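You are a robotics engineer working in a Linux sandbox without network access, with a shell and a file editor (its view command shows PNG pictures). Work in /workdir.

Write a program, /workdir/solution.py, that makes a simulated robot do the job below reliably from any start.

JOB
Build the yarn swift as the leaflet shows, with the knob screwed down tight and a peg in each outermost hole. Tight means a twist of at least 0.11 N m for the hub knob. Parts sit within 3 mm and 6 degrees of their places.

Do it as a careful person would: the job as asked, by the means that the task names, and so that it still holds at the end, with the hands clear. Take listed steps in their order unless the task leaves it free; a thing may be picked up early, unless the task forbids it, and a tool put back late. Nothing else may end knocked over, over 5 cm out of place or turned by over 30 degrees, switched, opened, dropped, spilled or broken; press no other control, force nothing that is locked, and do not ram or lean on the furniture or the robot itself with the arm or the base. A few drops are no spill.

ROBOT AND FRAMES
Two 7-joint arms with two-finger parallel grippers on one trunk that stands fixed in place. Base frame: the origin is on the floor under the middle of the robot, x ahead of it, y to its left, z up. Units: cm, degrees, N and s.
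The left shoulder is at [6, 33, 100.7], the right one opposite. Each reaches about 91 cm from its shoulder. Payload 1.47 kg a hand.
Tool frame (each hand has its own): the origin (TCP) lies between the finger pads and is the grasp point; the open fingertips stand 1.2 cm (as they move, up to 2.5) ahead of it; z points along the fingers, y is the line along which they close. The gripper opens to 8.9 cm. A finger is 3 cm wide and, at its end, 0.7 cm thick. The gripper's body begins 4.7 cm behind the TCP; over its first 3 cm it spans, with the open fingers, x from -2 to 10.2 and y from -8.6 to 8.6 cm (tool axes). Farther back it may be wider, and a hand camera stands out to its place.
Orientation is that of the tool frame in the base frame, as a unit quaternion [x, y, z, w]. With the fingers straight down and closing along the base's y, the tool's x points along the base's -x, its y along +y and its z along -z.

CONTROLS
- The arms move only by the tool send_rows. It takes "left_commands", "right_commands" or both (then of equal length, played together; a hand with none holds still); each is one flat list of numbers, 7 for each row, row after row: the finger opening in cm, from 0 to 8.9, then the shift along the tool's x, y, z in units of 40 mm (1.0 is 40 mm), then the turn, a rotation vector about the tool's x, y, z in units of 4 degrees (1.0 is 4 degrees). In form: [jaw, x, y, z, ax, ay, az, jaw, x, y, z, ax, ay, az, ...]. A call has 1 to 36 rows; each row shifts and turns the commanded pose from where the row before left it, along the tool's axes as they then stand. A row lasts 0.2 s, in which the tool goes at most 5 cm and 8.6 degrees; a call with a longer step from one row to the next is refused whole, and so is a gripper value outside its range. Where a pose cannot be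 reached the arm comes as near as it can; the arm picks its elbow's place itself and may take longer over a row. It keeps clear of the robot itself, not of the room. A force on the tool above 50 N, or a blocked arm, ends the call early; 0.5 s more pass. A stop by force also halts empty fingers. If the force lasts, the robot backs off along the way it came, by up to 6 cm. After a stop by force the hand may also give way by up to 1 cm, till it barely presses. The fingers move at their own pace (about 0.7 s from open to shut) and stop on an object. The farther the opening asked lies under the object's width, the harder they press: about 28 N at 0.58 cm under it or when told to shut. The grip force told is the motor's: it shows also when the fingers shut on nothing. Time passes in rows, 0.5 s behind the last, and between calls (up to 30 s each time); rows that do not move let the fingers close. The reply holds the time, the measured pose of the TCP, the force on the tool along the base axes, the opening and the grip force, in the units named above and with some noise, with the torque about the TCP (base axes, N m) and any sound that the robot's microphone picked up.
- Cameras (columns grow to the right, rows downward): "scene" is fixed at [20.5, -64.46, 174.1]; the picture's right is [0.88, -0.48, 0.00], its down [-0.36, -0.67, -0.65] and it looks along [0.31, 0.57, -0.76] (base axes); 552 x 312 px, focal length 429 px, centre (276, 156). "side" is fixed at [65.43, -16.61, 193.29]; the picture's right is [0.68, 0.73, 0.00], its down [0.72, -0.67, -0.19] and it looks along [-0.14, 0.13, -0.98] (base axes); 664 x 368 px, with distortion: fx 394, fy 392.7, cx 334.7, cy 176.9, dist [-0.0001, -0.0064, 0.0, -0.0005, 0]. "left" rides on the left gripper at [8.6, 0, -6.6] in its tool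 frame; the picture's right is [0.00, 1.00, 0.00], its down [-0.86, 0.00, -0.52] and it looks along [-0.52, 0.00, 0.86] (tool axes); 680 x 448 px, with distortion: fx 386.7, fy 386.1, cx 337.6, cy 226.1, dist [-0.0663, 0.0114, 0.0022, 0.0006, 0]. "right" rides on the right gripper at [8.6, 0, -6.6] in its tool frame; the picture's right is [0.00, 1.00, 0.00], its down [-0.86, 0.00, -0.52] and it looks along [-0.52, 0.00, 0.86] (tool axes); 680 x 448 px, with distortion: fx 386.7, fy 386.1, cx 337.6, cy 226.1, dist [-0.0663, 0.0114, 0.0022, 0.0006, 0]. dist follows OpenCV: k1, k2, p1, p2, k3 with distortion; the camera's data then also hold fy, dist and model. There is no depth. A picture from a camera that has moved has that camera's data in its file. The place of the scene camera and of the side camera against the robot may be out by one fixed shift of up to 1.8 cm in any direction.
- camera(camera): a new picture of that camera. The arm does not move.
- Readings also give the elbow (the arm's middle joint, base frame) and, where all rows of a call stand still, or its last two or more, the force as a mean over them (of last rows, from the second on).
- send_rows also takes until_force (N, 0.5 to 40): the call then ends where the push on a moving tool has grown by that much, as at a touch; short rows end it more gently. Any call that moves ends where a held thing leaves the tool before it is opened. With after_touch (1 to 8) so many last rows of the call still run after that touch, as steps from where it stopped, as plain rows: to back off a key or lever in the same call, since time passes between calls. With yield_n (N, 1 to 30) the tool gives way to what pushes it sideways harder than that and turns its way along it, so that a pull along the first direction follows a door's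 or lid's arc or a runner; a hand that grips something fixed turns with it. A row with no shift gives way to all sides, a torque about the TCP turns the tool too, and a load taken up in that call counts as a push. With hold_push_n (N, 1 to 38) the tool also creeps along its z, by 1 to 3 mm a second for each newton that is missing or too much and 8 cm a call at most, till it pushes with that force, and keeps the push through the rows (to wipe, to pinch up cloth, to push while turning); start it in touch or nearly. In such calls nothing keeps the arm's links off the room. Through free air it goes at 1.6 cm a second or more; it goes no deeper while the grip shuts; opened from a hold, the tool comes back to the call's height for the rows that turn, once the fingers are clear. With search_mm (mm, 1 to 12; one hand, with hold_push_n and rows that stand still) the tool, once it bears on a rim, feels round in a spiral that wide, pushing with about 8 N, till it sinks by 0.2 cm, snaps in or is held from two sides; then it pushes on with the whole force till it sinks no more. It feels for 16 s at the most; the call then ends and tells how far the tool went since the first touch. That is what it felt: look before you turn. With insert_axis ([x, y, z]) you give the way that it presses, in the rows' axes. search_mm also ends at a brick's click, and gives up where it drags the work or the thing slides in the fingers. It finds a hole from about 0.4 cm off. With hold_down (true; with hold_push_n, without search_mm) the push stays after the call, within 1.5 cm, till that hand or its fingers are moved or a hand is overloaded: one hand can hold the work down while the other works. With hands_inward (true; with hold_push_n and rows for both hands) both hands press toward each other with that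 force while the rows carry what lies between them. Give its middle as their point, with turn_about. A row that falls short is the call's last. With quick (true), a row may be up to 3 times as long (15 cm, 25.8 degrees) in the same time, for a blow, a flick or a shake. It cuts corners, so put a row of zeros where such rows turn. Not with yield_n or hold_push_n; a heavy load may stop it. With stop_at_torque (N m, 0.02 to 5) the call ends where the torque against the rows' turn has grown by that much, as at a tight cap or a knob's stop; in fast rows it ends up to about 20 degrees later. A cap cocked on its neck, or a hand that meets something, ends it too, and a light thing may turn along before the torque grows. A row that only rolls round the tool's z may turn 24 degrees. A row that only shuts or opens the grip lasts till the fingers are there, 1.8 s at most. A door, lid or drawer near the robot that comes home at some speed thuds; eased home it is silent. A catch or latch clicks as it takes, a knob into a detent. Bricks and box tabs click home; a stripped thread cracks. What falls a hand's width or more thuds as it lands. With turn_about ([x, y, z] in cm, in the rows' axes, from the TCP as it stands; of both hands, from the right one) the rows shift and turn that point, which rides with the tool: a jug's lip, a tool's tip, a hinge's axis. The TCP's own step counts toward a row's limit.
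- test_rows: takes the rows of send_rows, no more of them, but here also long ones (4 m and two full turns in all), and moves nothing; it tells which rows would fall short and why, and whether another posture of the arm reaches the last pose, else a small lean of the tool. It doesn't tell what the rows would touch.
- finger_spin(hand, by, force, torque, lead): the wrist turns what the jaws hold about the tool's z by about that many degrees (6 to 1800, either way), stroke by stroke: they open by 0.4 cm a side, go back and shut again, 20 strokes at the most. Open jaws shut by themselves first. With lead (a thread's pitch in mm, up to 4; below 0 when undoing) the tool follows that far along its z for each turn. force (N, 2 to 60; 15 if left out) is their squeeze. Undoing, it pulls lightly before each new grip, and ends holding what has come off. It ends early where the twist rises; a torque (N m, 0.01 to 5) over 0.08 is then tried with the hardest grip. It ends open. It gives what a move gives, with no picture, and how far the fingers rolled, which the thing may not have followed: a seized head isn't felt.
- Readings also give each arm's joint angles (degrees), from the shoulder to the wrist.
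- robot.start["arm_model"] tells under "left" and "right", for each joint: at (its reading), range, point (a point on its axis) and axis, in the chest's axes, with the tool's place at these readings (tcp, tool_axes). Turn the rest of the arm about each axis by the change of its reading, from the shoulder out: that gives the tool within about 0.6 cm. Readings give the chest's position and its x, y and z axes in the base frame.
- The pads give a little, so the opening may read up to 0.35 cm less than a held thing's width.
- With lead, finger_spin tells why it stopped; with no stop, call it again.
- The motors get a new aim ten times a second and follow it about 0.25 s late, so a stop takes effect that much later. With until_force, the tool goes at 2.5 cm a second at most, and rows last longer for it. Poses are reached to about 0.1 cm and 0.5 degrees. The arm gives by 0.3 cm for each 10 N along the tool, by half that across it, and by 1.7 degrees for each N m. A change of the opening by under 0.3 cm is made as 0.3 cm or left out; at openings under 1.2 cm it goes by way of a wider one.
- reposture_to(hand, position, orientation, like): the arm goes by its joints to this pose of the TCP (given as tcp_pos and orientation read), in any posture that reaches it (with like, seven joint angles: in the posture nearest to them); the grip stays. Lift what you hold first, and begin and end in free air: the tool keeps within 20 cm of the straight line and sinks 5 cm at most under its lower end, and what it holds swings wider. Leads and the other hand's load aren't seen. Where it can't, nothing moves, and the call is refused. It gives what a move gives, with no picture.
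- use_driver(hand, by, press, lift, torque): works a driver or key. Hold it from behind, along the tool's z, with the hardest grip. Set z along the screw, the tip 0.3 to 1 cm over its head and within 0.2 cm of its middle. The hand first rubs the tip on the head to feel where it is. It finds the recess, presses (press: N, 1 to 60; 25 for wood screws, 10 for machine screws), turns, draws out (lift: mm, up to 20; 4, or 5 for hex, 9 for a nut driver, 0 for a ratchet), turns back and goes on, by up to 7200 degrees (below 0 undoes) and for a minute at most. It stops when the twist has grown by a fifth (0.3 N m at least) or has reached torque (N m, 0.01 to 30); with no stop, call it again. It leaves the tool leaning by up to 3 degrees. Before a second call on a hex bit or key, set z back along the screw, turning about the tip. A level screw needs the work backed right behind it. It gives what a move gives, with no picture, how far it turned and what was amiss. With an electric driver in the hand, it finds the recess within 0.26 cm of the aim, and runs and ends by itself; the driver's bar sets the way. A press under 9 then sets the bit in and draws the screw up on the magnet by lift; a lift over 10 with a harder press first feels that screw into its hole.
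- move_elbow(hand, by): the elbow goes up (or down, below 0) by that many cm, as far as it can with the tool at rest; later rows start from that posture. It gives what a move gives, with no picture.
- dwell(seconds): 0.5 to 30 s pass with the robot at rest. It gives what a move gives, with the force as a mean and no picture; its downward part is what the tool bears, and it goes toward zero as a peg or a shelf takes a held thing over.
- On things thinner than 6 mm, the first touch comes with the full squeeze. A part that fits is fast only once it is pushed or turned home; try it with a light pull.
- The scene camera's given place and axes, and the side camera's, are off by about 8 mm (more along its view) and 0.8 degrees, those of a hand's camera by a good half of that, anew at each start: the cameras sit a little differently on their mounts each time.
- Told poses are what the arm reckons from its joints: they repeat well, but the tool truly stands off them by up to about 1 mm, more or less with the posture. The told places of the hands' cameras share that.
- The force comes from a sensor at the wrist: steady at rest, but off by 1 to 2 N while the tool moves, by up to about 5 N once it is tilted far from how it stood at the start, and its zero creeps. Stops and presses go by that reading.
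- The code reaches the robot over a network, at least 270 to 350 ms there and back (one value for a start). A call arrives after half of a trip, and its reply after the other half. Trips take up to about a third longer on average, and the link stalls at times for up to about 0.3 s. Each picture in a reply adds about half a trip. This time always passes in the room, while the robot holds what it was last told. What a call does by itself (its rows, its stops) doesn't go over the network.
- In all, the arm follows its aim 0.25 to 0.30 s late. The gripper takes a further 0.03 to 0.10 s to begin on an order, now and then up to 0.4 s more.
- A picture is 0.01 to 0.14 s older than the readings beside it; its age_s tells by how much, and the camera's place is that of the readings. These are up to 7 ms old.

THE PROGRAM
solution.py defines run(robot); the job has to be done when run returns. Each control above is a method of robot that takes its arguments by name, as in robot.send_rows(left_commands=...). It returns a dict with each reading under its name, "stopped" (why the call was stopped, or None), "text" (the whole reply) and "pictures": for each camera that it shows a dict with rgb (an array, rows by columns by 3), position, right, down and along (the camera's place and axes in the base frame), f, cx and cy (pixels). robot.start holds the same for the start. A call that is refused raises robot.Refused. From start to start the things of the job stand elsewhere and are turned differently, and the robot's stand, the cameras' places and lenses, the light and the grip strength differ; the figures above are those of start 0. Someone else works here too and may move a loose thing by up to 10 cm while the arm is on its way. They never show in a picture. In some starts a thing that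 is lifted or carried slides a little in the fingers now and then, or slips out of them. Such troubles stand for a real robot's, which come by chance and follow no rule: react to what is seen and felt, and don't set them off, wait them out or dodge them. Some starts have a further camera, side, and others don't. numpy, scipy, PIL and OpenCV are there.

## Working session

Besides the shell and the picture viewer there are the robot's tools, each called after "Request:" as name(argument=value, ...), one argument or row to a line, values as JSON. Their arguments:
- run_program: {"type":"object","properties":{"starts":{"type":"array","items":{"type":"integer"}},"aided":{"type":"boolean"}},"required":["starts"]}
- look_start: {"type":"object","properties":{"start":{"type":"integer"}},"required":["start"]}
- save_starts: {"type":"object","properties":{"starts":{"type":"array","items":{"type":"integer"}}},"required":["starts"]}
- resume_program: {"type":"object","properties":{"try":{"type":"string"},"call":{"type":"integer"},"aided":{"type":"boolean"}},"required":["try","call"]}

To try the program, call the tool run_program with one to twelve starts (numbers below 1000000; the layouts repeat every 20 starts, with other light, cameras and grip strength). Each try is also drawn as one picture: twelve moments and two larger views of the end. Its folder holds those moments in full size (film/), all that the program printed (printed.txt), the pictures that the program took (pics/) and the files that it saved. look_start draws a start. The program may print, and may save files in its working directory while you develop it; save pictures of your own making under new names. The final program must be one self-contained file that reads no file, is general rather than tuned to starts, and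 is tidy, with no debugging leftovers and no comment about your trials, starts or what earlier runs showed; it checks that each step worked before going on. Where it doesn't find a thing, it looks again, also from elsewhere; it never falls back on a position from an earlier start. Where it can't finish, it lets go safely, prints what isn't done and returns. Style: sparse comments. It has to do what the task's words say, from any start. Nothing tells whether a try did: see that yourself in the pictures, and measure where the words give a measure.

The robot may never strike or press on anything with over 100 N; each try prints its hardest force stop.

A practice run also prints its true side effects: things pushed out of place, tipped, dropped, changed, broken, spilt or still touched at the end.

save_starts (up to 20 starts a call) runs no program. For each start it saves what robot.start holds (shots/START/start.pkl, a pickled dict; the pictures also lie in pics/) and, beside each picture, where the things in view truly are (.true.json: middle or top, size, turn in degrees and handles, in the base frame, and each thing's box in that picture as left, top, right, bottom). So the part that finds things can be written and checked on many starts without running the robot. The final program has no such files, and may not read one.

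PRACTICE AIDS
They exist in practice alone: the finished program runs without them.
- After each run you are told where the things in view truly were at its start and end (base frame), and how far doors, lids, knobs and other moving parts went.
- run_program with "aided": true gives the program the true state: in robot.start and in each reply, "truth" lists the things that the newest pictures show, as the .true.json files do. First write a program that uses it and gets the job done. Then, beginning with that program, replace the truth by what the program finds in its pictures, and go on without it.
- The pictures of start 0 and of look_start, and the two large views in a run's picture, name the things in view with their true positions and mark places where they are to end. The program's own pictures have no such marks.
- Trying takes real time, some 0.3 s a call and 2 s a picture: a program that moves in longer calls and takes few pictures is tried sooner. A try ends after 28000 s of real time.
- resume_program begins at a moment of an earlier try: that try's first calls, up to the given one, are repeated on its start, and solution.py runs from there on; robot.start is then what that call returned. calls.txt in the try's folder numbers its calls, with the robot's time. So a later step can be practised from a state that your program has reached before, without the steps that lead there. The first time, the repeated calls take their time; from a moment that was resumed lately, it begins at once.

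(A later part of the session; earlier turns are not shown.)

```bash
cd /workdir; sed -n 520,839p dev/act.py
```

```text
        sites = np.vstack([here, cells[self.on_board(cells) > 7]])
        worth = np.minimum(self.site_margin(sites), 2.5) - 0.02 * norm(sites - here, axis=1)
        worth[0] += 2
        return sites[worth.argmax()]

    def feel_top(self, hand, level):
        """Lowers the fingers astride the post, slowly from this level on; returns the height at which they rest."""
        hand.jaw = self.opening_for(FOOT)
        fast = hand.pose()[2, 3] - fingertips(hand.jaw) - level
        if hand.press(fast, 2.5, 0.4) > 0.3 or not 0.1 < hand.press(5, 2.5, 0.12) < 4.8:
            raise Trouble('the top of the foot was not felt')
        return hand.pose()[2, 3] - fingertips(hand.read('opening'))

    def touch_foot(self, hand, heading):
        """The foot's pose, at the height felt by the fingers."""
        hand.jaw = self.opening_for(FOOT)
        hand.move(over(*self.where(FOOT)[:3, 3] + (0, 0, POST_TOP + 0.3 + fingertips(hand.jaw)), heading), pace=2.5)
        foot = self.refit(hand.look(), FOOT, 0.8)
        return upright(*foot[:2, 3], self.feel_top(hand, foot[2, 3] + FOOT.height + 2.5) - FOOT.height, heading)

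    def stand_foot(self):
        """Leaves the foot where it is if there is room to build, or else carries it by its post to such a place."""
        site = self.best_site()
        if norm(site - self.where(FOOT)[:2, 3]) > 1.5:
            hand = self.pick(FOOT)
            hand.source = upright(*site, hand.source[2, 3], self.facing(hand, upright(*site, 0)))
            self.put_back(hand)
        for hand in self.hands[::-1]:
            self.calibrate(hand)
        self.hub = self.loose[FOOT].pop()

    def calibrate(self, hand):
        """Finds how the camera really sits on the hand, from views of the foot from all sides and a touch on its top."""
        foot, views = self.where(FOOT), []
        ahead = bearing(foot[:3, 3] - hand.shoulder)
        hand.jaw = 8.9
        for roll, height, side, pitch in ((120, 14, 0, 0), (60, 22, 0, 0), (0, 15, 6, 18), (0, 15, -6, -18),
                                          (-60, 22, 0, 0), (-120, 14, 0, 0)):
            T = over(*foot[:3, 3], ahead + roll, pitch) @ pose((0, side, -height))
            self.go(hand, self.in_reach(hand, T))
            views.append(hand.look())
            foot = self.refit(views[-1], FOOT, 1.8)
        floor = self.touch_foot(hand, ahead + roll)[2, 3]
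        hand.rise(8)

        def scatter(x):
            places = [apply(view.told @ pose(x[:3], x[3:6]), p) for view, p in zip(views, seen)]
            return np.ravel(places - np.r_[x[6:], floor])

        for _ in range(2):
            seen = [(inv(view.camera) @ view.fit(FOOT, foot, (2, 2, 2, 0.05, 0.05, 0.05), 1.5).pose)[:3, 3] for view in views]
            x, miss = solve(scatter, [0.3, 0.3, 0.8] + [0.5] * 3 + [999] * 2, 0.04 ** -2)
            foot = upright(*x[6:], floor)
            for view in views:
                view.camera = view.told @ pose(x[:3], x[3:6])
        if miss.std() > 0.12:
            raise Trouble('the foot moved while it was measured')
        hand.mount, self.loose[FOOT], self.board[2, 3] = pose(x[:3], x[3:6]), [foot], floor

    # Looking at the work

    def see_hub(self, view, elsewhere=()):
        places = [self.hub[:2, 3], *elsewhere]
        fits = [view.fit(FOOT, upright(*xy, self.floor), (1, 1, 0.07, 0.05, 0.05, 0.05)) for xy in places]
        fit = max(fits, key=lambda fit: fit.support)
        if fit.support < 0.15:
            raise Trouble('the foot is not where it was')
        self.hub = upright(*fit.pose[:3, 3])

    def see_cross(self, view, span):
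        self.cross = view.spoke(self.hub, self.seat(LOWER)[2, 3] + LOWER.height, self.cross, span)

    def see_arm(self, view, quarter):
        """The pose of the arm that points so many quarter turns from the cross's heading."""
        fit = view.fit(SPOKE, self.seat(UPPER, self.cross + 90 * quarter), (0.15, 0.15, 0.1, 1.5, 2, 3))
        if len(fit.holes) < 2:
            raise Trouble('the arms on the hub are not seen well')
        self.cross = heading_of(fit.pose) - 90 * quarter
        return fit.pose

    def overview(self):
        """Looks straight down on the hub; notes where it stands, how the cross is turned and which holes have pegs."""
        hand = self.hand_at_work()
        hand.jaw = 8.9
        for _ in range(3):
            hub, ahead = self.hub, bearing(self.hub[:3, 3] - hand.shoulder)
            heading = ahead + wrap(4 * (self.cross - ahead)) / 4
            self.go(hand, self.in_reach(hand, upright(*hub[:3, 3], heading) @ over(-4, 0, 30, 0, 31)))
            view = hand.look()
            self.see_hub(view, view.spots('brown', self.floor + 1.6, 6.3, 7.3, (1, -0.7), 0.25)[:3])
            if LOWER in self.built:
                self.see_cross(view, 90)
            if apart(hub, self.hub) < 2 and (LOWER not in self.built or abs(wrap(4 * (self.cross - heading))) < 60):
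                break
        collar = 0.7 * ring(np.arange(0, 360, 30)) + (0, 0, 2.6)
        self.pegged = {k for k in range(4) if self.tight
                       and view.shows('pink', apply(self.peg_seat(self.cross + 90 * k), collar)).mean() > 0.5}
        return view

    def sits(self, view, part, seat, tolerance):
        fit = view.fit(part, seat, (0.1, 0.1, 0.5, 1.5, 1.5, 3))
        seen = len(fit.holes) >= 3 if part.half else fit.support > 0.35
        return seen and norm(fit.pose[:3, 3] - seat[:3, 3]) < tolerance

    def over_hub(self):
        """Brings an open hand over the post and returns it with what it sees there."""
        hand = self.hand_at_work()
        hand.jaw = max(hand.jaw, 4.2)
        self.go(hand, over(*self.hub[:2, 3], self.floor + 16.5, self.facing(hand, self.hub)))
        view = hand.look()
        self.see_hub(view)
        return hand, view

    def is_on(self, part):
        """Checks afresh whether a part is at its seat."""
        self.built.discard(part)
        if part.half:
            view = self.overview()
            if part is LOWER:
                self.see_cross(view, 90)
            quarters = (0,) if part is LOWER else (0, 1)
            on = all(self.sits(view, SPOKE, self.seat(part, self.cross + 90 * k), 0.45) for k in quarters)
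        elif part is SPACER:
            # It does not show against the foot, so the fingers feel for it.
            hand, top = self.over_hub()[0], self.seat(WASHER)[2, 3]
            on = abs(self.feel_top(hand, top + 0.6) - top) < 0.4
            hand.rise(7)
        else:
            on = self.sits(self.over_hub()[1], part, self.seat(part), 1.3 if part is KNOB and not self.tight else 0.45)
        if on:
            self.built.add(part)
        return on

    # Putting on

    def align(self, hand, aim, gap, tolerance):
        """Brings the held part to `gap` over the pose that aim(view) gives, looking and correcting in turn."""
        for look in range(10):
            view = hand.look()
            self.in_hand(hand, view)
            target = raised(aim(view), gap)
            miss = inv(target) @ view.tool @ hand.held
            if norm(miss[:2, 3]) < tolerance * (1 + look / 5) and abs(miss[2, 3]) < 0.3 and norm(rotvec(miss)) < 1.2 + look / 8:
                return gap + miss[2, 3]
            tool = target @ inv(hand.held)
            hand.move(raised(tool, 0.4), tool, pace=1.0, rest=0)
        raise Trouble(f'the {hand.part.name} could not be lined up')

    def cross_headings(self):
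        """Headings for the first arm that keep both arms off the knob and the first off the second."""
        def room(heading):
            first, second = (apply(self.seat(LOWER, heading + a), LOWER.cloud) for a in (0, 90))
            pairs = [(np.vstack([first, second]), apply(T, KNOB.cloud)) for T in self.loose[KNOB]]
            pairs += [(first, apply(T, UPPER.cloud)) for T in self.loose[UPPER]]
            return min([6] + [norm(a[:, None, :2] - b[:, :2], axis=2).min() for a, b in pairs])

        rooms = np.array([room(a) for a in HEADINGS])
        return HEADINGS[rooms > rooms.max() - 0.5]

    def put_on_post(self, part):
        """Takes a part and lowers it over the post, to its seat or, the knob, to the thread; returns the hand."""
        hand = self.pick(part)
        headings = self.cross_headings() if part is LOWER else self.cross + np.array([90, 270]) if part is UPPER else HEADINGS
        heading = self.facing(hand, self.hub, headings)
        depth = POST_TOP - SEATS[part]
        way_in, slack = (0.6, 0.3) if part is KNOB else (depth, 0.6)

        def aim(view):
            nonlocal heading
            self.see_hub(view)
            if part is UPPER:
                self.see_cross(view, 20)
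                self.see_arm(view, 0)
                heading = self.cross + 90 + 180 * round((heading - self.cross - 90) / 180)
            return raised(self.seat(part, heading), depth)

        self.travel(hand, raised(self.seat(part, heading), depth + 2) @ inv(hand.held))
        for _ in range(3):
            left = hand.press(self.align(hand, aim, 0.6, 0.06) + way_in, 4, 0.15)
            if slack < left and (left < depth - 0.7 or part is KNOB):
                left -= hand.feel_way_down(4)
            if left < slack or part is KNOB:
                if part is LOWER:
                    self.cross = heading
                return hand
            hand.rise(self.floor + POST_TOP + 1 - (hand.pose() @ hand.held)[2, 3], pace=1.0)
        raise Trouble(f'the {part.name} does not go onto the post')

    def fit_part(self, part):
        hand = self.put_on_post(part)
        hand.let_go(part.width + 1.2)
        hand.rise(6)

    def spin(self, hand, twist):
        """Screws the knob on by some turns; tells whether the twist was reached."""
        hand.part = hand.held = None
        hand.state = self.robot.finger_spin(hand=hand.side, by=900, lead=1.0, torque=twist)
        hand.jaw, stop = KNOB.width + 1.5, hand.state['stopped']
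        if stop and 'twist' not in stop:
            raise Trouble(f'screwing the knob down stopped: {stop}')
        return bool(stop)

    def fit_knob(self):
        self.tight = False
        if KNOB not in self.built:
            self.spin(self.put_on_post(KNOB), TWISTS[0])
        for twist in TWISTS:
            hand, _ = self.over_hub()
            hand.jaw = KNOB.width + 1.5
            grip = over(*self.seat(KNOB)[:3, 3] + (0, 0, 0.55 + fingertips(KNOB.width)), heading_of(hand.pose()))
            hand.move(raised(grip, 4))
            if hand.press(4, 4, 0.3) > 0.3:
                raise Trouble('the fingers met something on the way to the knob')
            self.tight = self.spin(hand, twist)
            hand.rise(6)
            if self.tight:
                return

    # The pegs

    def hole_margin(self, hand, heading):
        T = self.peg_seat(heading)
        tool = over(*T[:2, 3], T[2, 3] + 14, 0)
        room = [apart(T, peg) - 4 for peg in self.loose[PEG] if stands(peg)]
        return min([hand.spare(tool) - 1, self.on_board(T[:2, 3]) - 4] + room)

    def swing(self, turn):
        """Turns the cross, with the open fingers astride an arm that has no peg yet."""
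        def way(k, flip):
            angles = self.cross + 90 * k + np.linspace(0, turn, int(abs(turn) / 7) + 2)
            return [self.seat(UPPER, a) @ upright(10.5, 0, 0.8 + fingertips(4.2), flip) @ DOWN for a in angles]

        def ease(option):
            hand, poses = option
            return min(min(hand.spare(T), (165 - abs(hand.roll(T))) / 5) for T in poses) - 2 * hand.parked

        ways = [way(k, flip) for k, flip in product(self.free_spokes(), (0, 180))]
        hand, poses = max(product(self.hands, ways), key=ease)
        hand.jaw = 4.2
        self.go(hand, raised(poses[0], 3))
        if hand.press(3, 3, 0.2) > 0.3:
            raise Trouble('the fingers met the arm they were to turn')
        hand.move(*poses[1:], rest=0)
        self.cross += turn - 2.5 * np.sign(turn)
        hand.rise(4)

    def fit_peg(self):
        if not self.pegged:
            self.overview()
        hand = self.pick(PEG)
        k = max(self.free_spokes(), key=lambda k: self.hole_margin(hand, self.cross + 90 * k))
        radial = self.cross + 90 * k
        heading = self.facing(hand, self.peg_seat(radial), radial + np.array([90, 270]))

        def aim(view):
            return upright(*apply(self.see_arm(view, k), (PEG_RADIUS, 0, UPPER.height)), heading)

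        self.travel(hand, upright(*self.peg_seat(radial)[:3, 3] + (0, 0, PIN_LENGTH + 2), heading) @ inv(hand.held))
        for _ in range(4):
            left = hand.press(self.align(hand, aim, 0.8, 0.04) + PIN_LENGTH - 0.1, 2.5, 0.08)
            view = hand.look()
            self.in_hand(hand, view)
            if aim(view)[2, 3] - (view.tool @ hand.held)[2, 3] > 0.9:
                hand.let_go(PEG.width + 1.2)
                hand.rise(5, pace=1.5)
                self.pegged.add(k)
                return
            hand.rise(PIN_LENGTH + 1 - left, pace=0.5)
        raise Trouble('the peg does not go into its hole')

    def has_pegs(self, count):
        self.overview()
        return len(self.pegged) >= count

    # The whole

    def steps(self):
        """Each step's name, how it is done and how it is checked."""
        return [
            ('stand the foot', self.stand_foot, lambda: self.hub is not None),
            *[(f'put on the {part.name}', partial(self.fit_part, part), partial(self.is_on, part))
              for part in (SPACER, WASHER, LOWER, UPPER)],
            ('screw down the knob', self.fit_knob, lambda: self.is_on(KNOB) and self.tight),
            *[(f'put in peg {n}', self.fit_peg, partial(self.has_pegs, n)) for n in (1, 2, 3, 4)]]

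    def attempt(self, name, step, done):
        """Does a step till its check passes; after any trouble it first takes stock of everything."""
        for again in range(TRIES):
            try:
                if again or self.hub is None:
                    self.withdraw()
                    if self.hub is not None:
                        self.overview()
                    if done():
                        return True
                    self.survey()
                step()
                if done():
                    return True
                raise Trouble('the check failed')
            except (Trouble, self.robot.Refused) as why:
                print(f'Trying to {name}: {why}')
                self.troubles += 1
        return False

    def build(self):
        steps = self.steps()
        while steps and self.attempt(*steps[0]):
            del steps[0]
        for _ in range(3):
            try:
                self.withdraw()
                break
            except (Trouble, self.robot.Refused) as why:
                print(f'Trying to withdraw: {why}')
        print('Not done: ' + ', '.join(name for name, _, _ in steps) if steps else 'The yarn swift is built.')


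def run(robot):
    Job(robot).build()
```

```bash
cd /workdir; cat dev/shim.py; cat dev/mk.py; cat dev/ed.py; cat dev/prog.py; cat dev/lg.sh dev/sum.sh; ls runs | tail -20
```

```text
# ---- development shim ----
import pickle, time, traceback, os
np.set_printoptions(precision=2, suppress=True, linewidth=200)
LOG = open('log.txt', 'w')
def log(*a): print(*a, file=LOG, flush=True)
class Spy:
    def __init__(s, r): s.r = r; s.start = r.start; s.Refused = r.Refused; s.n = CALL0; s.truth = {}; s.clock = 0
    def __getattr__(s, k):
        f = getattr(s.r, k)
        def g(**kw):
            out = f(**kw); s.n += 1; s.clock = out.get('clock', s.clock)
            if k == 'camera': s.seen = out.get('truth'); s.pic = out['pictures'][kw['camera']]
            elif k != 'test_rows':
                h = kw.get('hand') or ('left' if 'left_commands' in kw else 'right')
                n = len(kw.get(h + '_commands', [])) // 7
                if out['stopped'] and 'FORCE' not in out['stopped'] and not any(w in out['stopped'] for w in ('force on the tool changed', 'it sank', 'twist at')): log('!!! ODD STOP', out['stopped'][:200])
                if out.get('sound') or out.get('sounds') or 'thud' in out['text'] or 'crack' in out['text']: log('!!! SOUND', [l[:100] for l in out['text'].splitlines() if 'sound' in l or 'thud' in l or 'crack' in l])
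                log(f'  #{s.n} {s.clock:.0f}s {k[:6]} {h[0]} n={n}', out[h + '_tcp_pos'], 'F', out[h + '_force'], 'open', out[h + '_opening'], 'j', [round(a) for a in out[h + '_joint angles']], {a: out[a] for a in ('fingers rolled', 'strokes') if a in out} or '', 'STOP ' + out['stopped'].replace('the force on the tool changed by as much as was asked','FORCE')[:150 if 'search_mm' in kw or k[0] == 'f' else 45] if out['stopped'] else '')
            return out
        return g
def fmt(T): return f'{T[:3,3]} hd {heading_of(T):.1f} tilt {min(tilt_of(T),180-tilt_of(T)):.1f}'
TRUE = {'foot': 'foot', 'spacer': 'spacer', 'washer': 'washer', 'knob': 'knob', 'peg': 'peg'}
def truth(part, T):
    c = [t for t in SPY.seen or [] if TRUE.get(part.name, 'swift arm') in t['name']]
    if not c: return ''
    t = min(c, key=lambda t: norm(np.array(t['centre'][:2]) - T[:2, 3]))
    return f"true {t['centre'][:2]} z {t['foot_top_z'][0]} yaw {t['yaw']} tilt {t['tilt']}"
_look = Hand.look
def look(self):
    v = _look(self); v.n = SPY.n
    fr = traceback.extract_stack()[-2]
    log(f'#{SPY.n} look {self.side[0]} in {fr.name}', fmt(v.tool))
    if self.part and SPY.seen:
        c = [t for t in SPY.seen if TRUE.get(self.part.name, 'swift arm') in t['name']]
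        if c:
            t = min(c, key=lambda t: norm(t['centre'] - v.tool[:3, 3])); log('    HELD', self.part.name[-6:], apply(inv(v.tool), t['centre']), 'tilt', t['tilt'])
    if SAVE:
        pic = dict(SPY.pic); pic['rgb'] = cv2.imencode('.png', pic['rgb'])[1]
        pickle.dump(dict(pic=pic, mount=self.mount, lens_place=self.lens_place, truth=SPY.seen, where=fr.name, side=self.side, part=self.part and self.part.name, held=self.held, opening=self.read('opening'), hub=JOB.hub, floor=JOB.floor, cross=JOB.cross), open(f'v_{SPY.n:04d}.pkl', 'wb'))
    return v
Hand.look = look
_fit = View.fit
def fit(self, part, T, sigma, gate=0.8):
    f = _fit(self, part, T, sigma, gate); st = [x.name for x in traceback.extract_stack()[-6:-1]]; who = st[-2] if st[-1] == 'fit_loose' else st[-1]
    if who not in ('find', 'find_arms', 'calibrate', 'fit_any_way', '<listcomp>'):
        D = inv(T) @ f.pose
        log(f'    {who} {part.name[-6:]} {fmt(f.pose)} d {D[:3,3]} {rotvec(D)} sc {f.score:.0f} su {f.support:.2f} h {len(f.holes)}', truth(part, f.pose))
    return f
View.fit = fit
_any = View.fit_any_way
def fit_any_way(self, part, xy, floor):
    f = _any(self, part, xy, floor); log(f'    any_way {part.name} seed {xy} {fmt(f.pose)} axis {f.pose[:3,2]} sc {f.score:.0f} su {f.support:.2f}', truth(part, f.pose)); return f
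View.fit_any_way = fit_any_way
_solve = solve
def solve(residual, sigma, *a, **k):
    x, e = _solve(residual, sigma, *a, **k)
    if residual.__name__ == 'scatter': log('    calib', x, 'std %.3f' % e.std())
    return x, e
_survey = Job.survey
def survey(self, *a, **k):
    _survey(self, *a, **k); log('board', fmt(self.board))
    for p, L in self.loose.items(): log('   ', p.name, [fmt(T) for T in L])
Job.survey = survey
_touch = Job.touch_foot
def touch_foot(self, *a):
    T = _touch(self, *a); log('    touched floor', fmt(T)); return T
Job.touch_foot = touch_foot
def dump(job):
    names = lambda p: p and p.name
    d = {k: v for k, v in vars(job).items() if k not in ('robot', 'hands', 'loose', 'built')}
    d['loose'] = {p.name: L for p, L in job.loose.items()}; d['built'] = [p.name for p in job.built]
    d['hands'] = [{k: (names(v) if k == 'part' else v) for k, v in vars(h).items() if k not in ('robot', 'state')} for h in job.hands]
    return d
_attempt = Job.attempt
STEP = -1
def attempt(self, name, step, done):
    global STEP
    STEP += 1
    if STEP < STEP0: return True
    if STEP >= STEP1: return False
    log(f'=== step {STEP} {name} at call {SPY.n}')
    pickle.dump((STEP, SPY.n, dump(self)), open(f'state_{STEP}.pkl', 'wb'))
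    return _attempt(self, name, step, done)
Job.attempt = attempt
_overview = Job.overview
def overview(self):
    v = _overview(self); log('    overview hub', fmt(self.hub), 'cross %.1f' % self.cross, self.pegged); return v
Job.overview = overview
_swing = Job.swing
def swing(self, turn):
    log('    SWING', turn); _swing(self, turn)
Job.swing = swing
_feel = Job.feel_top
def feel_top(self, *a):
    z = _feel(self, *a); log('    felt top %.2f' % z); return z
Job.feel_top = feel_top
_print = print
def print(*a, **k):
    _print(*a, **k)
    if 'file' not in k: _print('!!!', *a, file=LOG, flush=True)
STEP0 = CALL0 = VERBOSE = 0
def run(robot):
    global SPY, JOB, STEP0, CALL0
    if RESUME: STEP0, CALL0, d = pickle.loads(RESUME)
    SPY = Spy(robot)
    if RESUME:
        SPY.start = {**SPY.r.dwell(seconds=0.5), 'pictures': {h: dict(position=[0, 0, 0], right=[1, 0, 0], down=[0, 1, 0], along=[0, 0, 1]) for h in ('left', 'right')}, 'chest position': [0, 0, 100.7], 'arm_model': {'left': {'point': [[6, 33, 0]]}, 'right': {'point': [[6, -33, 0]]}}}; SPY.n += 1
    JOB = job = Job(SPY)
    if RESUME:
        P = {p.name: p for p in job.loose}
        for h, v in zip(job.hands, d.pop('hands')): h.lens_place = CAMERA; vars(h).update(v); h.part = P.get(h.part)
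        job.loose = {P[k]: v for k, v in d.pop('loose').items()}; job.built = {P[k] for k in d.pop('built')}
        vars(job).update(d); job.tight = job.tight or STEP0 > 5
    t = time.time()
    try: job.build()
    except Exception: log('!!!', traceback.format_exc()[-600:]); print(traceback.format_exc().splitlines()[-1])
    print('calls', SPY.n, 'clock %.0f' % SPY.clock, 'real %.0f' % (time.time() - t))
# forced drops: DROPS = [(part name, share of the first long carry)], each used once
DROPS = []
_send = Hand.send
def send(self, rows, **stops):
    st = [x.name for x in traceback.extract_stack()[-6:-1]]
    if self.part and DROPS and DROPS[0][0] in self.part.name and 'travel' in st and ('fit_peg' == st[-3] or 'put_on_post' == st[-3]):
        i = int(len(rows) * DROPS.pop(0)[1]); log('    FORCED DROP at row', i, 'of', len(rows))
        _send(self, rows[:i] + [[6.5] + r[1:] for r in rows[i:i + 3]], **stops)
        _send(self, [[6.5] + [0] * 6] * 3); _send(self, [[0] * 7])
        return True
    return _send(self, rows, **stops)
Hand.send = send
"""mk.py [final] [resume=runs/X/state_i.pkl] [until=n] [extra=file] [save=0]"""
import sys,pickle,zlib,base64
a=dict(x.split('=') if '=' in x else (x,1) for x in sys.argv[1:])
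s=open('/workdir/dev/see.py').read()+open('/workdir/dev/act.py').read()
if 'final' not in a:
    r='None'
    if 'resume' in a:
        b=open(a['resume'],'rb').read(); print('resume at call',pickle.loads(b)[1]); r='__import__("zlib").decompress(__import__("base64").b64decode(%r))'%base64.b64encode(zlib.compress(b))
    s+='\nRESUME = %s\nSTEP1 = %s\nSAVE = %s\n'%(r,a.get('until',99),a.get('save',1))+open('/workdir/dev/shim.py').read()
    if 'extra' in a: s+=open(a['extra']).read()
open('/workdir/solution.py','w').write(s); compile(s,'s','exec')
"""edit helpers: with Ed('act') as e: e.rep(a,b); e.body(name,new)"""
import re
class Ed:
    def __init__(s,n): s.f='/workdir/dev/%s.py'%n; s.s=open(s.f).read()
    def __enter__(s): return s
    def __exit__(s,t,*a):
        if t is None: open(s.f,'w').write(s.s)
    def rep(s,a,b):
        assert s.s.count(a)==1,(s.s.count(a),a); s.s=s.s.replace(a,b)
    def span(s,name):
        m=list(re.finditer(r'    def %s\(self.*?(?=\n    (def |# [A-Z][^.\n]*\n\n|@)|\n\n\n|\Z)'%name,s.s,re.S)); assert len(m)==1,(name,len(m)); return m[0]
    def body(s,name,new):
        m=s.span(name); tail='\n' if m.group(0).endswith('\n') else ''
        s.s=s.s[:m.start()]+new.strip('\n')+tail+s.s[m.end():]
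    def drop(s,name):
        m=s.span(name); s.s=s.s[:m.start()]+s.s[m.end()+1:]
    def before(s,name,new):
        m=s.span(name); s.s=s.s[:m.start()]+new.strip('\n')+'\n\n'+s.s[m.start():]
"""offline access to the whole program"""
import sys; sys.path.insert(0,'/workdir/dev')
from off import *
import see
exec(open('/workdir/dev/act.py').read(), see.__dict__)
globals().update({k:v for k,v in see.__dict__.items() if not k.startswith('__')})
def fakejob():
    j=Job.__new__(Job); j.board=upright(48,7,75); j.mat_seen=np.zeros(GRID.shape[:2],bool)
    j.loose={p:[] for p in (FOOT,SPACER,WASHER,LOWER,UPPER,KNOB,PEG)}; j.built=set(); j.hub=None; j.cross=0; j.pegged=set(); j.tight=False; j.troubles=0
    return j
def views_of(run,where):
    out=[]
    for f in sorted(glob.glob(run+'/v_*.pkl')):
        if pickle.load(open(f,'rb'))['where']==where: out.append(f)
    return out
KEY={'foot':'foot','spacer':'spacer','washer':'washer','knob':'knob','peg':'peg'}
def nearest(part,T,truth):
    c=[t for t in truth if KEY.get(part.name,'swift arm') in t['name']]
    m=apply(T,(0,0,part.height/2))
    return min(c,key=lambda t:norm(np.array(t['centre'][:2])-m[:2])) if c else None
#!/bin/bash
# lg.sh run step [step_end] [pattern]: compact log of steps
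f=$(ls -d /workdir/runs/$1* | head -1)/log.txt
awk -v a="$2" -v b="${3:-$2}" '/^=== step/{on=($3>=a && $3<=b)} on' $f | grep -E "${4:-.}" | sed -E 's/ +/ /g; s/\[ /[/g; s/send_r //; s/-0\.( |\])/0\1/g; s/ 0\. / 0 /g' | cut -c1-${W:-190}
#!/bin/bash
# sum.sh run: troubles, floor touches, changes of held parts
for d in /workdir/runs/$1*; do echo "== $(basename $d) floor $(grep 'touched floor' $d/log.txt | sed -E 's/.* ([0-9.]+) *\] hd.*/\1/' | tr '\n' ' ')"; 
python3 - $d/log.txt <<'PY'
import sys,re
ref=None;step='';n=''
for l in open(sys.argv[1]):
    if l.startswith('==='): step=l.split()[2]; ref=None
    elif l.startswith('#') or l.startswith('  #'): n=l.split()[0]
    elif l.startswith('!!!'): print('  step',step,n,l.strip()[4:170]); ref=None
    elif 'HELD' in l:
        v=[float(x) for x in re.search(r'\[(.*)\]',l).group(1).split()]; t=float(l.split()[-1]); t=min(t,180-t)
        if ref and (max(abs(a-b) for a,b in zip(v,ref))>.33 or t>2.5): print('  step',step,n,'SLIDE',l.strip()[5:],'from',ref)
        elif t>2.5: print('  step',step,n,'TILT',l.strip()[5:])
        ref=v
PY
done
017_start7
017_start8
017_start9
018_start10
018_start11
018_start12
018_start13
018_start14
018_start15
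018_start16
018_start17
018_start18
019_start10
019_start17
019_start19
020_start19
021_start1
021_start11
021_start6
022_start6
```

```bash
cd /workdir; cat dev/off.py; cat dev/vs.py; cat /tmp/t22.py; python dev/vs.py 021_start6 2 1.0 607 613 654; dev/lg.sh 021_start6 9 9 | head -60
```

```text
import sys,pickle,glob,json,time; sys.path.insert(0,'/workdir/dev')
from see import *
np.set_printoptions(precision=2,suppress=True,linewidth=170)
def mount(x): return inv(CAMERA)@pose(CAMERA[:3,3]+x[:3],Rotation.from_rotvec(x[3:],degrees=True).as_matrix()@CAMERA[:3,:3])
M2={'left':mount(np.array([0,.037,-.189, -.16,-.151,.289])),'right':mount(np.array([.192,.249,0, .077,0,.156]))}
def load(f,M=None):
    d=pickle.load(open(glob.glob(f)[0],'rb')); h=list(d['pictures'])[0]
    return View(d['pictures'][h],CAMERA,M[h] if M else np.eye(4)),d
def draw(v,fits,scale=.75):
    im=np.ascontiguousarray((v.image*[70,105,90]*1.1).clip(0,255).astype(np.uint8)[:,:,::-1])
    for part,T in fits:
        g=np.stack(np.meshgrid(np.arange(680.),np.arange(448.)),-1).reshape(-1,2)[::3]
        e=part.gap(inv(T)@v.camera,v.rays(g))*v.f
        for q in g[abs(e)<.6].astype(int): im[q[1],q[0]]=(0,0,255)
        for x,h,r in part.holes:
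            for q in v.project(apply(T,[x,0,h]+r*ring(np.arange(0,360,20)))): cv2.circle(im,tuple(q.round().astype(int)),0,(255,255,0),-1)
    return cv2.resize(im,None,fx=scale,fy=scale,interpolation=cv2.INTER_AREA) if scale!=1 else im
def sheet(ims,cols=3,out='/workdir/v/a.jpg'):
    while len(ims)%cols: ims.append(ims[0]*0)
    cv2.imwrite(out,np.vstack([np.hstack(ims[i:i+cols]) for i in range(0,len(ims),cols)]),[1,92])
def loadv(f):
    d=pickle.load(open(f,'rb')); p=dict(d['pic']); p['rgb']=cv2.imdecode(p['rgb'],1)
    v=View(p,d.get('lens_place',CAMERA),d['mount']); v.raw=p['rgb'][:,:,::-1].copy(); return v,d
PARTS={p.name:p for p in (FOOT,SPACER,WASHER,LOWER,UPPER,KNOB,PEG)}
"""vs.py run cols scale n n n ... : sheet of logged views"""
import sys,os; sys.path.insert(0,'/workdir/dev')
from off import *
run=glob.glob('/workdir/runs/'+sys.argv[1]+'*')[0]; cols=int(sys.argv[2]); sc=float(sys.argv[3]); ims=[]
if os.path.exists('/workdir/v/a.jpg'): os.remove('/workdir/v/a.jpg')
for n in sys.argv[4:]:
    v,d=loadv(f'{run}/v_{int(n):04d}.pkl'); im=cv2.resize(v.raw,None,fx=sc,fy=sc,interpolation=cv2.INTER_AREA if sc<1 else cv2.INTER_CUBIC)
    cv2.putText(im,n+' '+d['where'],(3,14),0,.5,(0,0,255),1); ims.append(im)
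sheet(ims,cols)
import sys; sys.path.insert(0,'/workdir/dev')
from prog import *
run=sys.argv[1]; last=None
for f in sorted(glob.glob(f'/workdir/runs/{run}/v_*.pkl')):
    n=int(f[-8:-4])
    if n<int(sys.argv[2]): continue
    d=pickle.load(open(f,'rb')); hub=d['hub'][:2,3]
    P=[(round(norm(np.array(t['centre'][:2])-hub),1),round(bearing(np.array(t['centre'][:2])-hub)),t['centre'][2],t['tilt']) for t in d['truth'] if 'peg' in t['name'] and 84<t['centre'][2]<87]
    print(n,d['where'],d['side'][0],[tuple(float(x) for x in p) for p in P])
=== step 9 put in peg 4 at call 607
 SWING -120
 #608 1377s l n=7 [37.7, 0.92, 86.51] F [0.0, -0.1, 0.5] open 4.16 j [17, 5, 28, 130, -4, 46, 34] 
 #609 1382s l n=16 [37.75, 0.95, 83.55] F [0.2, -0.3, 0.5] open 4.16 j [18, 9, 28, 131, -6, 41, 36] 
 #610 1386s l n=18 [55.14, 5.89, 83.67] F [0.0, 0.0, 0.2] open 4.16 j [0, 30, 33, 104, -21, 52, -92] 
 #611 1388s l n=4 [55.12, 5.91, 87.6] F [0.0, -0.3, 0.3] open 4.16 j [-1, 27, 35, 102, -18, 57, -93] 
 #612 1392s l n=16 [44.88, 0.97, 105.33] F [0.3, -0.1, 0.2] open 8.88 j [0, -20, 36, 130, 23, 37, -19] 
#613 look l in overview [44.93 0.96 105.37] hd -41.8 tilt 30.9
 see_hub foot [47.88 -1.58 75.32] hd -0.0 tilt 0.0 d [-0.01 0.01 -0.02] [0 0 0.] sc 207 su 0.56 h 0 true [47.8, -1.5] z 75.3 yaw -85.0 tilt 0
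 see_hub foot [47.88 -1.58 75.32] hd -0.0 tilt 0.0 d [0.08 0.02 -0.02] [0 0 0.] sc 207 su 0.56 h 0 true [47.8, -1.5] z 75.3 yaw -85.0 tilt 0
 overview hub [47.88 -1.58 75.32] hd 0.0 tilt 0.0 cross -131.3 {0, 1, 3}
 #614 1396s l n=16 [37.87, 66.05, 107.08] F [0.0, -0.1, 0.6] open 8.88 j [-33, -4, -12, 104, -1, 80, -25] 
 #615 1400s r n=14 [44.7, -21.87, 82.99] F [0.3, 0.4, -0.7] open 3.84 j [-17, 1, 33, 141, 0, 38, 10] 
#616 look r in hover [44.78 -22.07 82.99] hd 5.6 tilt 0.3
 refit peg [47.4 -21.81 76.34] hd -2.5 tilt 89.5 d [0.32 0.1 -0.05] [0.26 -0.82 0 ] sc 296 su 0.88 h 0 true [42.6, -22.1] z 74.8 yaw 96.0 tilt 89
 #617 1403s r n=6 [44.69, -21.91, 83.1] F [0.7, 0.0, -0.4] open 3.84 j [-17, 0, 33, 142, 0, 38, 10] 
#618 look r in hover [44.76 -22.09 83.09] hd 6.1 tilt 0.2
 refit peg [47.34 -21.79 76.21] hd 2.6 tilt 88.9 d [-0.13 0.02 0.06] [0.46 0.63 0 ] sc 287 su 0.85 h 0 true [42.6, -22.1] z 74.8 yaw 96.0 tilt 89
 #619 1404s r n=2 [44.68, -21.94, 81.5] F [0.1, 0.6, -0.2] open 3.84 j [-17, 3, 32, 142, -3, 35, 11] 
 #620 1408s r n=12 [44.75, -21.93, 78.03] F [0.6, 0.1, -0.3] open 3.84 j [-15, 10, 30, 143, -10, 29, 16] 
 #621 1409s r n=1 [44.75, -21.93, 78.04] F [0.5, 0.2, 0.1] open 2.0 j [-15, 10, 30, 143, -10, 29, 16] 
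 #622 1412s r n=11 [44.64, -21.91, 107.34] F [0.8, 0.3, -0.6] open 2.0 j [-19, -18, 29, 115, 9, 81, 2] 
 #623 1416s repost r n=0 [37.72, -1.73, 107.32] F [1.2, 1.6, 0.6] open 2.0 j [63, -32, -38, 154, 105, 48, 40] 
 #624 1417s r n=2 [37.62, -1.6, 106.97] F [0.8, 1.6, 0.8] open 2.0 j [63, -31, -38, 154, 104, 49, 39] 
 #625 1423s l n=20 [37.6, -0.02, 119.24] F [-0.2, -0.1, 0.5] open 3.88 j [4, 1, 43, 78, -1, 100, -23] 
#626 look l in hover [37.63 -0.05 119.23] hd -69.8 tilt 0.4
 refit peg [37.96 0.2 104.45] hd -99.7 tilt 0.8 d [-0.24 -0.09 0.07] [-0.37 -0.76 0 ] sc 167 su 0.63 h 0 true [37.9, 0.3] z 104.5 yaw -49.0 tilt 0
 #627 1425s l n=2 [37.97, 0.34, 119.34] F [-0.2, -0.4, 0.3] open 3.88 j [4, 2, 42, 78, 0, 101, -24] 
#628 look l in hover [38.03 0.32 119.34] hd -69.8 tilt 0.6
 refit peg [37.98 0.19 104.53] hd -99.7 tilt 0.6 d [0.01 0.02 0.08] [-0.16 0.18 0 ] sc 164 su 0.63 h 0 true [37.9, 0.3] z 104.5 yaw -49.0 tilt 0
 #629 1427s l n=2 [37.93, 0.24, 117.98] F [0.0, -0.2, 0.4] open 3.88 j [4, 0, 42, 82, 0, 98, -24] 
 #630 1431s l n=12 [37.91, 0.24, 114.32] F [0.0, -0.2, 0.5] open 3.88 j [3, -3, 41, 91, 3, 92, -26] 
 #631 1432s l n=1 [37.9, 0.23, 114.34] F [0.2, 0.0, 0.5] open 2.04 j [3, -3, 41, 90, 3, 92, -26] 
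 #632 1433s r n=1 [37.61, -1.59, 106.96] F [0.9, 2.0, 0.9] open 4.52 j [63, -31, -38, 154, 104, 49, 39] 
 #633 1435s r n=5 [35.52, -13.37, 107.15] F [1.0, 1.6, 1.2] open 4.52 j [44, -49, -45, 163, 74, 55, 55] 
 #634 1436s r n=2 [35.59, -13.38, 107.69] F [1.3, 1.3, 0.6] open 4.52 j [43, -49, -44, 163, 73, 55, 56] 
 #635 1440s repost r n=0 [38.0, -65.91, 107.36] F [0.5, 0.5, 0.1] open 4.52 j [-42, -4, -4, 104, 0, 80, -26] 
 #636 1442s r n=2 [37.97, -65.92, 107.34] F [0.1, 0.2, 0.0] open 4.52 j [-42, -4, -4, 104, 0, 80, -26] 
 #637 1444s l n=5 [37.91, 0.18, 117.38] F [-0.2, -0.3, 0.1] open 2.04 j [4, 0, 42, 83, 1, 97, -24] 
#638 look l in pick [37.98 0.17 117.38] hd -69.8 tilt 0.6
 HELD peg [-0.1 0.03 5.08] tilt 0
 in_hand peg [38.05 0.09 107.55] hd -69.8 tilt 0.4 d [0.06 0.11 -0.03] [0.2 0.12 0 ] sc 210 su 0.52 h 0 true [37.9, 0.2] z 107.5 yaw -49.0 tilt 0
 in_hand peg [38.36 -0.46 107.88] hd -69.8 tilt 1.5 d [0.68 0.21 0.3 ] [0.92 -0.88 0 ] sc 164 su 0.39 h 0 true [37.9, 0.2] z 107.5 yaw -49.0 tilt 0
 #639 1448s l n=12 [58.01, 10.1, 94.13] F [0.0, -0.1, 0.3] open 2.04 j [-2, 23, 31, 95, -12, 66, -10] 
#640 look l in align [58.08 10.09 94.17] hd -41.4 tilt 0.3
 HELD peg [-0.14 -0.05 5.17] tilt 0
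 in_hand peg [58.1 10.15 84.33] hd -41.4 tilt 0.0 d [-0.05 -0.01 0 ] [0.04 -0.06 0 ] sc 277 su 0.68 h 0 true [58.0, 10.2] z 84.3 yaw -20.0 tilt 0
 in_hand peg [58.09 10.14 84.27] hd -41.4 tilt 0.6 d [-0.06 -0.02 -0.07] [-0.02 -0.67 0 ] sc 280 su 0.69 h 0 true [58.0, 10.2] z 84.3 yaw -20.0 tilt 0
 see_arm he hub [47.9 -1.52 80.55] hd 48.9 tilt 0.1 d [0.06 0.03 0.03] [0.06 -0.04 0.26] sc 652 su 0.44 h 3 true [47.8, -1.6] z 80.4 yaw 49.0 tilt 0
 #641 1450s l n=2 [57.96, 10.09, 93.03] F [0.2, -0.1, 0.5] open 2.04 j [-2, 23, 31, 97, -13, 64, -9] 
#642 look l in align [58.09 10.08 93.06] hd -41.0 tilt 0.5
 HELD peg [-0.19 -0.03 5.16] tilt 1
 in_hand peg [58.18 10.14 83.21] hd -41.0 tilt 0.5 d [-0.01 0 -0.01] [0.01 -0.02 0 ] sc 271 su 0.67 h 0 true [58.0, 10.2] z 83.2 yaw -20.0 tilt 1
 in_hand peg [58.18 10.14 83.19] hd -41.0 tilt 0.7 d [-0.01 0 -0.03] [0 -0.24 0 ] sc 273 su 0.67 h 0 true [58.0, 10.2] z 83.2 yaw -20.0 tilt 1
 see_arm he hub [47.88 -1.52 80.55] hd 48.9 tilt 0.0 d [0.05 0.04 0.03] [0.01 -0.01 -0.05] sc 637 su 0.43 h 2 true [47.8, -1.6] z 80.4 yaw 49.0 tilt 0
 #643 1452s l n=2 [57.92, 10.13, 92.9] F [0.0, -0.2, 0.3] open 2.04 j [-2, 23, 31, 96, -13, 64, -9] 
#644 look l in align [58.02 10.11 92.94] hd -41.4 tilt 0.3
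 HELD peg [-0.17 -0.02 5.14] tilt 0
 in_hand peg [58.03 10.17 83.09] hd -41.4 tilt 0.0 d [-0.01 0 -0.01] [0.09 -0.04 0 ] sc 267 su 0.66 h 0 true [57.9, 10.2] z 83.1 yaw -20.0 tilt 0
 in_hand peg [58.03 10.18 83.03] hd -41.4 tilt 0.6 d [-0.01 0.01 -0.07] [0.14 -0.54 0 ] sc 272 su 0.67 h 0 true [57.9, 10.2] z 83.1 yaw -20.0 tilt 0
```

View /workdir/v/a.jpg

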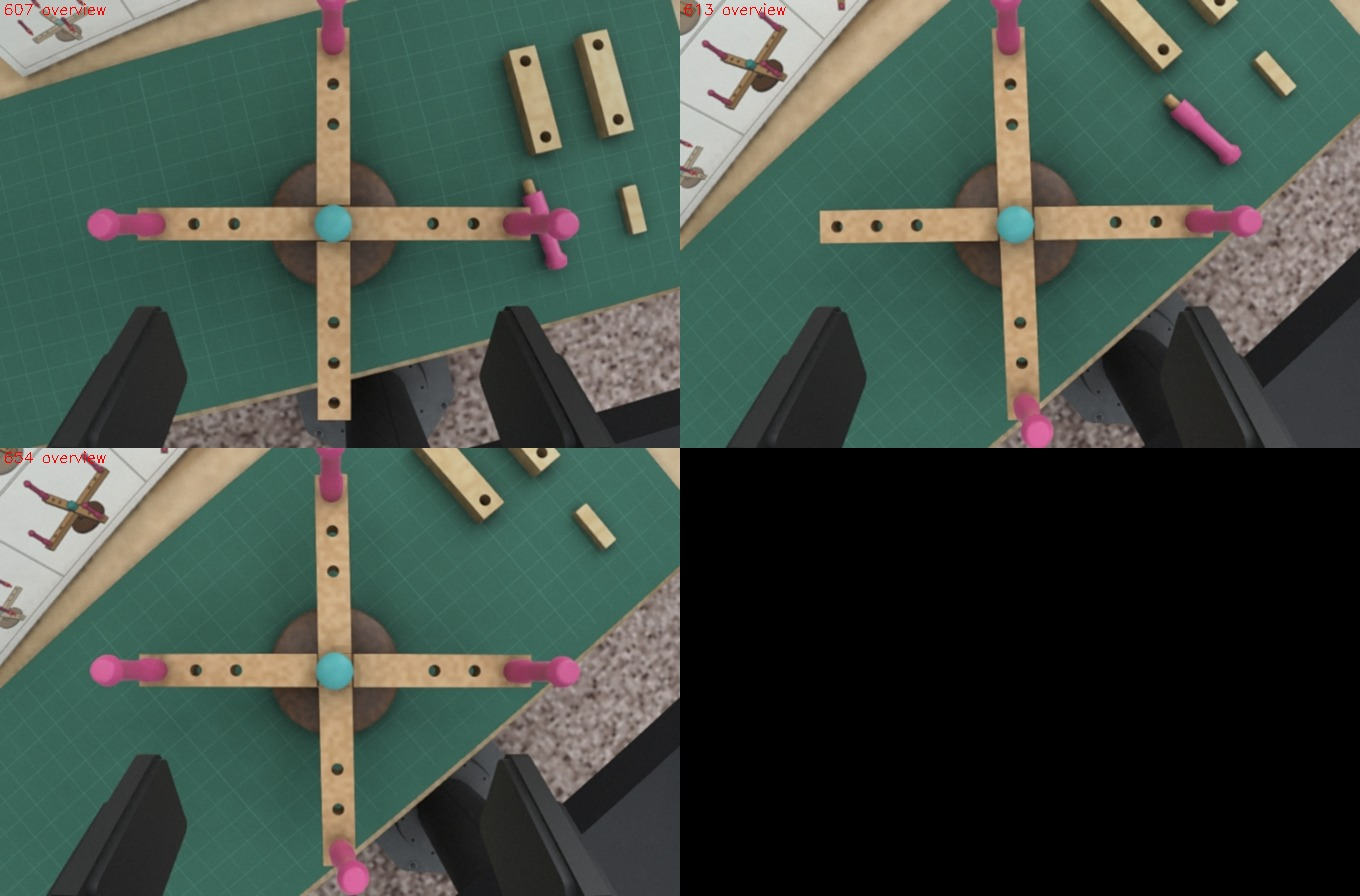

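```bash
cd /workdir; dev/sum.sh 021; W=150 dev/lg.sh 021_start6 2 2 'send|l n=|r n=|!!!|refit|FORCED' | grep -B7 -A1 'did not close' | head -50
```

```text
== 021_start1 floor 75.29 75.31 75.38 
  step 1 #77 SOUND ['heard: thud']
  step 1 #80 Trying to put on the spacer: the spacer slipped out of the fingers
  step 2 #132 SOUND ['heard: thud']
  step 2 #135 Trying to put on the washer: the washer slipped out of the fingers
  step 2 #165 ODD STOP stopped in row 16 (left hand): the held thing left the tool; the commanded pose is now the measured one
  step 2 #167 Trying to put on the washer: the washer slipped out of the fingers
  step 3 #184 SOUND ['heard: thud']
  step 3 #187 Trying to put on the arm with the notch up: the arm with the notch up slipped out of the fingers
  step 4 #234 Trying to put on the arm with the notch down: the arm with the notch down slipped out of the fingers
  step 5 #279 SOUND ['heard: thud']
  step 5 #282 Trying to screw down the knob: the knob slipped out of the fingers
  step 6 #359 Trying to put in peg 1: the peg slipped out of the fingers
  step 6 #387 SOUND ['heard: thud']
  step 6 #390 Trying to put in peg 1: the peg slipped out of the fingers
  step 9 #540 The yarn swift is built.
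  step 9 #540 calls 540 clock 1306 real 1654
== 021_start11 floor 75.35 75.32 75.34 
  step 1 #77 SOUND ['heard: thud']
  step 1 #80 Trying to put on the spacer: the spacer slipped out of the fingers
  step 2 #135 Trying to put on the washer: the washer slipped out of the fingers
  step 3 #179 SOUND ['heard: thud']
  step 3 #182 Trying to put on the arm with the notch up: the arm with the notch up slipped out of the fingers
  step 4 #230 Trying to put on the arm with the notch down: the arm with the notch down slipped out of the fingers
  step 4 #249 Trying to put on the arm with the notch down: the arm with the notch down is not where it was
  step 4 #269 Trying to put on the arm with the notch down: the arm with the notch down is not where it was
  step 4 #293 ODD STOP stopped in row 5 (left hand): the held thing left the tool; the commanded pose is now the measured one
  step 4 #294 Trying to put on the arm with the notch down: the arm with the notch down slipped out of the fingers
  step 4 #324 Trying to put on the arm with the notch down: the arm with the notch down is not where it was
  step 4 #343 Trying to put on the arm with the notch down: the arm with the notch down is not where it was
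  step 4 #383 Trying to put on the arm with the notch down: the arm with the notch down is not where it was
  step 4 #386 Not done: put on the arm with the notch down, screw down the knob, put in peg 1, put in peg 2, put in peg 3, put in peg 4
  step 4 #386 calls 386 clock 856 real 861
== 021_start6 floor 75.24 75.27 75.34 
  step 1 #78 Trying to put on the spacer: the spacer slipped out of the fingers
  step 1 #109 SLIDE spacer [-0.32 -0.11  1.83] tilt 180 from [-0.22, 0.27, 1.78]
  step 2 #129 SOUND ['heard: thud']
  step 2 #132 Trying to put on the washer: the washer slipped out of the fingers
  step 2 #156 Trying to put on the washer: the fingers did not close on the washer
  step 2 #181 Trying to put on the washer: the fingers did not close on the washer
  step 2 #205 Trying to put on the washer: the fingers did not close on the washer
  step 2 #230 Trying to put on the washer: the fingers did not close on the washer
  step 3 #274 SOUND ['heard: thud']
  step 3 #277 Trying to put on the arm with the notch up: the arm with the notch up slipped out of the fingers
  step 3 #306 SLIDE tch up [3.65 0.03 2.01] tilt 8 from [3.65, 0.07, 1.96]
  step 3 #308 SLIDE tch up [3.59 0.01 2.03] tilt 8 from [3.65, 0.03, 2.01]
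  step 3 #311 SLIDE tch up [3.59 0.05 1.97] tilt 8 from [3.59, 0.01, 2.03]
  step 3 #314 SLIDE tch up [3.59 0.03 2.03] tilt 8 from [3.59, 0.05, 1.97]
  step 3 #316 SLIDE tch up [3.57 0.   2.  ] tilt 9 from [3.59, 0.03, 2.03]
  step 3 #318 Trying to put on the arm with the notch up: the arm with the notch up does not go onto the post
  step 4 #368 Trying to put on the arm with the notch down: the arm with the notch down slipped out of the fingers
  step 5 #414 SOUND ['heard: thud']
  step 5 #417 Trying to screw down the knob: the knob slipped out of the fingers
  step 6 #473 SOUND ['heard: thud']
  step 6 #476 Trying to put in peg 1: the peg slipped out of the fingers
  step 6 #507 Trying to put in peg 1: the peg slipped out of the fingers
  step 9 #657 The yarn swift is built.
  step 9 #657 calls 657 clock 1474 real 1887
 #151 331s r n=2 [45.08, -16.19, 82.83] F [0.1, -0.3, 0.0] open 6.03 j [-9, 5, 32, 137, -5, 38, -38] 
 refit washer [45.13 -16.34 75.33] hd -0.0 tilt 0.0 d [0.01 0.03 0 ] [-0.01 0 0 ] sc 245 su 0.93 h 0 true [45.1, -16.1] z 75.3 yaw 145.0 tilt 0
 refit washer [45.13 -16.34 75.34] hd -0.0 tilt 0.0 d [0. 0 0] [0 0 0] sc 245 su 0.93 h 0 true [45.1, -16.1] z 75.3 yaw 145.0 tilt 0
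 #153 333s r n=2 [45.16, -16.22, 81.3] F [-0.3, 0.5, -0.3] open 6.03 j [-8, 8, 31, 137, -7, 36, -37] 
 #154 336s r n=12 [45.15, -16.25, 77.8] F [0.1, 0.2, 0.0] open 6.03 j [-7, 14, 29, 138, -13, 31, -32] 
 #155 338s r n=1 [45.17, -16.15, 78.09] F [-1.7, 0.9, 5.6] open 0.0 j [-7, 13, 29, 138, -13, 31, -33] 
 #156 340s r n=1 [45.15, -16.18, 78.09] F [-0.1, 0.4, -0.2] open 5.96 j [-7, 13, 29, 138, -13, 31, -33] 
!!! Trying to put on the washer: the fingers did not close on the washer
 #157 341s r n=1 [45.15, -16.18, 78.1] F [-0.2, 0.6, 0.0] open 7.15 j [-7, 13, 29, 138, -13, 31, -33] 
--
 #176 387s r n=2 [45.36, -16.3, 82.8] F [0.2, 0.2, -0.3] open 6.01 j [-36, 10, 59, 136, -13, 39, -33] 
 refit washer [45.38 -16.37 75.32] hd -0.0 tilt 0.0 d [-0.02 0.02 -0.01] [0 0 0.] sc 248 su 0.94 h 0 true [45.4, -16.2] z 75.3 yaw 145.0 tilt 0
 refit washer [45.38 -16.36 75.34] hd -0.0 tilt 0.0 d [0. 0.01 0 ] [0. 0 0.] sc 248 su 0.94 h 0 true [45.4, -16.2] z 75.3 yaw 145.0 tilt 0
 #178 389s r n=2 [45.31, -16.27, 81.28] F [0.0, 0.5, 0.0] open 6.01 j [-34, 12, 56, 137, -17, 37, -29] 
 #179 392s r n=12 [45.34, -16.28, 77.86] F [-0.3, 0.3, -0.3] open 6.01 j [-30, 20, 51, 137, -28, 34, -22] 
 #180 394s r n=1 [45.35, -16.2, 78.06] F [-1.6, 1.0, 6.3] open 0.0 j [-30, 19, 51, 137, -28, 34, -22] 
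 #181 396s r n=1 [45.39, -16.24, 78.06] F [0.3, 0.4, 0.1] open 5.96 j [-30, 19, 51, 137, -28, 34, -22] 
!!! Trying to put on the washer: the fingers did not close on the washer
 #182 398s r n=1 [45.4, -16.25, 78.07] F [0.2, 0.4, 0.0] open 7.15 j [-30, 19, 51, 137, -28, 34, -22] 
--
 #200 436s r n=2 [45.25, -16.08, 82.8] F [0.1, 0.5, -0.1] open 5.96 j [-10, 6, 33, 137, -5, 38, -38] 
 refit washer [45.18 -16.21 75.34] hd 0.0 tilt 0.0 d [-0.02 0.03 0.01] [0 0 0.] sc 247 su 0.94 h 0 true [45.2, -16.0] z 75.3 yaw 145.0 tilt 0
 refit washer [45.18 -16.22 75.34] hd 0.0 tilt 0.0 d [0 0 0.] [-0.01 0 0. ] sc 247 su 0.94 h 0 true [45.2, -16.0] z 75.3 yaw 145.0 tilt 0
 #202 438s r n=2 [45.18, -16.14, 81.32] F [0.1, 0.4, -0.1] open 5.96 j [-9, 8, 32, 137, -7, 36, -37] 
 #203 441s r n=12 [45.17, -16.13, 77.82] F [0.0, 0.3, 0.0] open 5.96 j [-10, 14, 32, 138, -14, 31, -31] 
 #204 443s r n=1 [45.15, -16.04, 78.07] F [-1.4, 1.0, 4.8] open 0.0 j [-10, 14, 33, 137, -14, 32, -32] 
 #205 444s r n=1 [45.16, -16.03, 78.05] F [0.2, 0.3, 0.1] open 5.96 j [-10, 14, 33, 137, -14, 32, -32] 
!!! Trying to put on the washer: the fingers did not close on the washer
 #206 446s r n=1 [45.17, -16.03, 78.07] F [0.0, 0.3, 0.2] open 7.15 j [-10, 14, 33, 137, -14, 32, -32] 
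--
 #225 491s r n=7 [46.23, -16.47, 82.85] F [0.1, 0.3, -0.6] open 5.96 j [-43, 15, 65, 134, -20, 41, -28] 
 refit washer [46.29 -16.66 75.25] hd 0.0 tilt 0.0 d [0.01 0 -0.08] [0 0 0.] sc 245 su 0.94 h 0 true [46.3, -16.4] z 75.3 yaw 145.0 tilt 0
 refit washer [46.3 -16.61 75.33] hd 0.0 tilt 0.0 d [0.01 0.05 -0.01] [0.02 -0.01 0 ] sc 235 su 0.90 h 0 true [46.3, -16.4] z 75.3 yaw 145.0 tilt 0
 #227 493s r n=2 [46.27, -16.44, 81.34] F [-0.1, 0.0, -0.1] open 5.96 j [-39, 17, 61, 134, -24, 40, -25] 
 #228 496s r n=12 [46.3, -16.42, 77.81] F [-0.1, 0.3, 0.3] open 5.96 j [-32, 23, 53, 134, -32, 36, -19] 
 #229 498s r n=1 [46.31, -16.5, 78.09] F [-0.9, -0.2, 6.7] open 0.0 j [-33, 23, 54, 134, -31, 36, -20] 
 #230 500s r n=1 [46.29, -16.52, 78.07] F [0.3, 0.4, -0.5] open 5.96 j [-33, 23, 54, 134, -31, 36, -20] 
!!! Trying to put on the washer: the fingers did not close on the washer
 #231 502s r n=1 [46.29, -16.52, 78.07] F [0.2, 0.1, -0.3] open 7.15 j [-33, 23, 54, 134, -31, 36, -20] 
```

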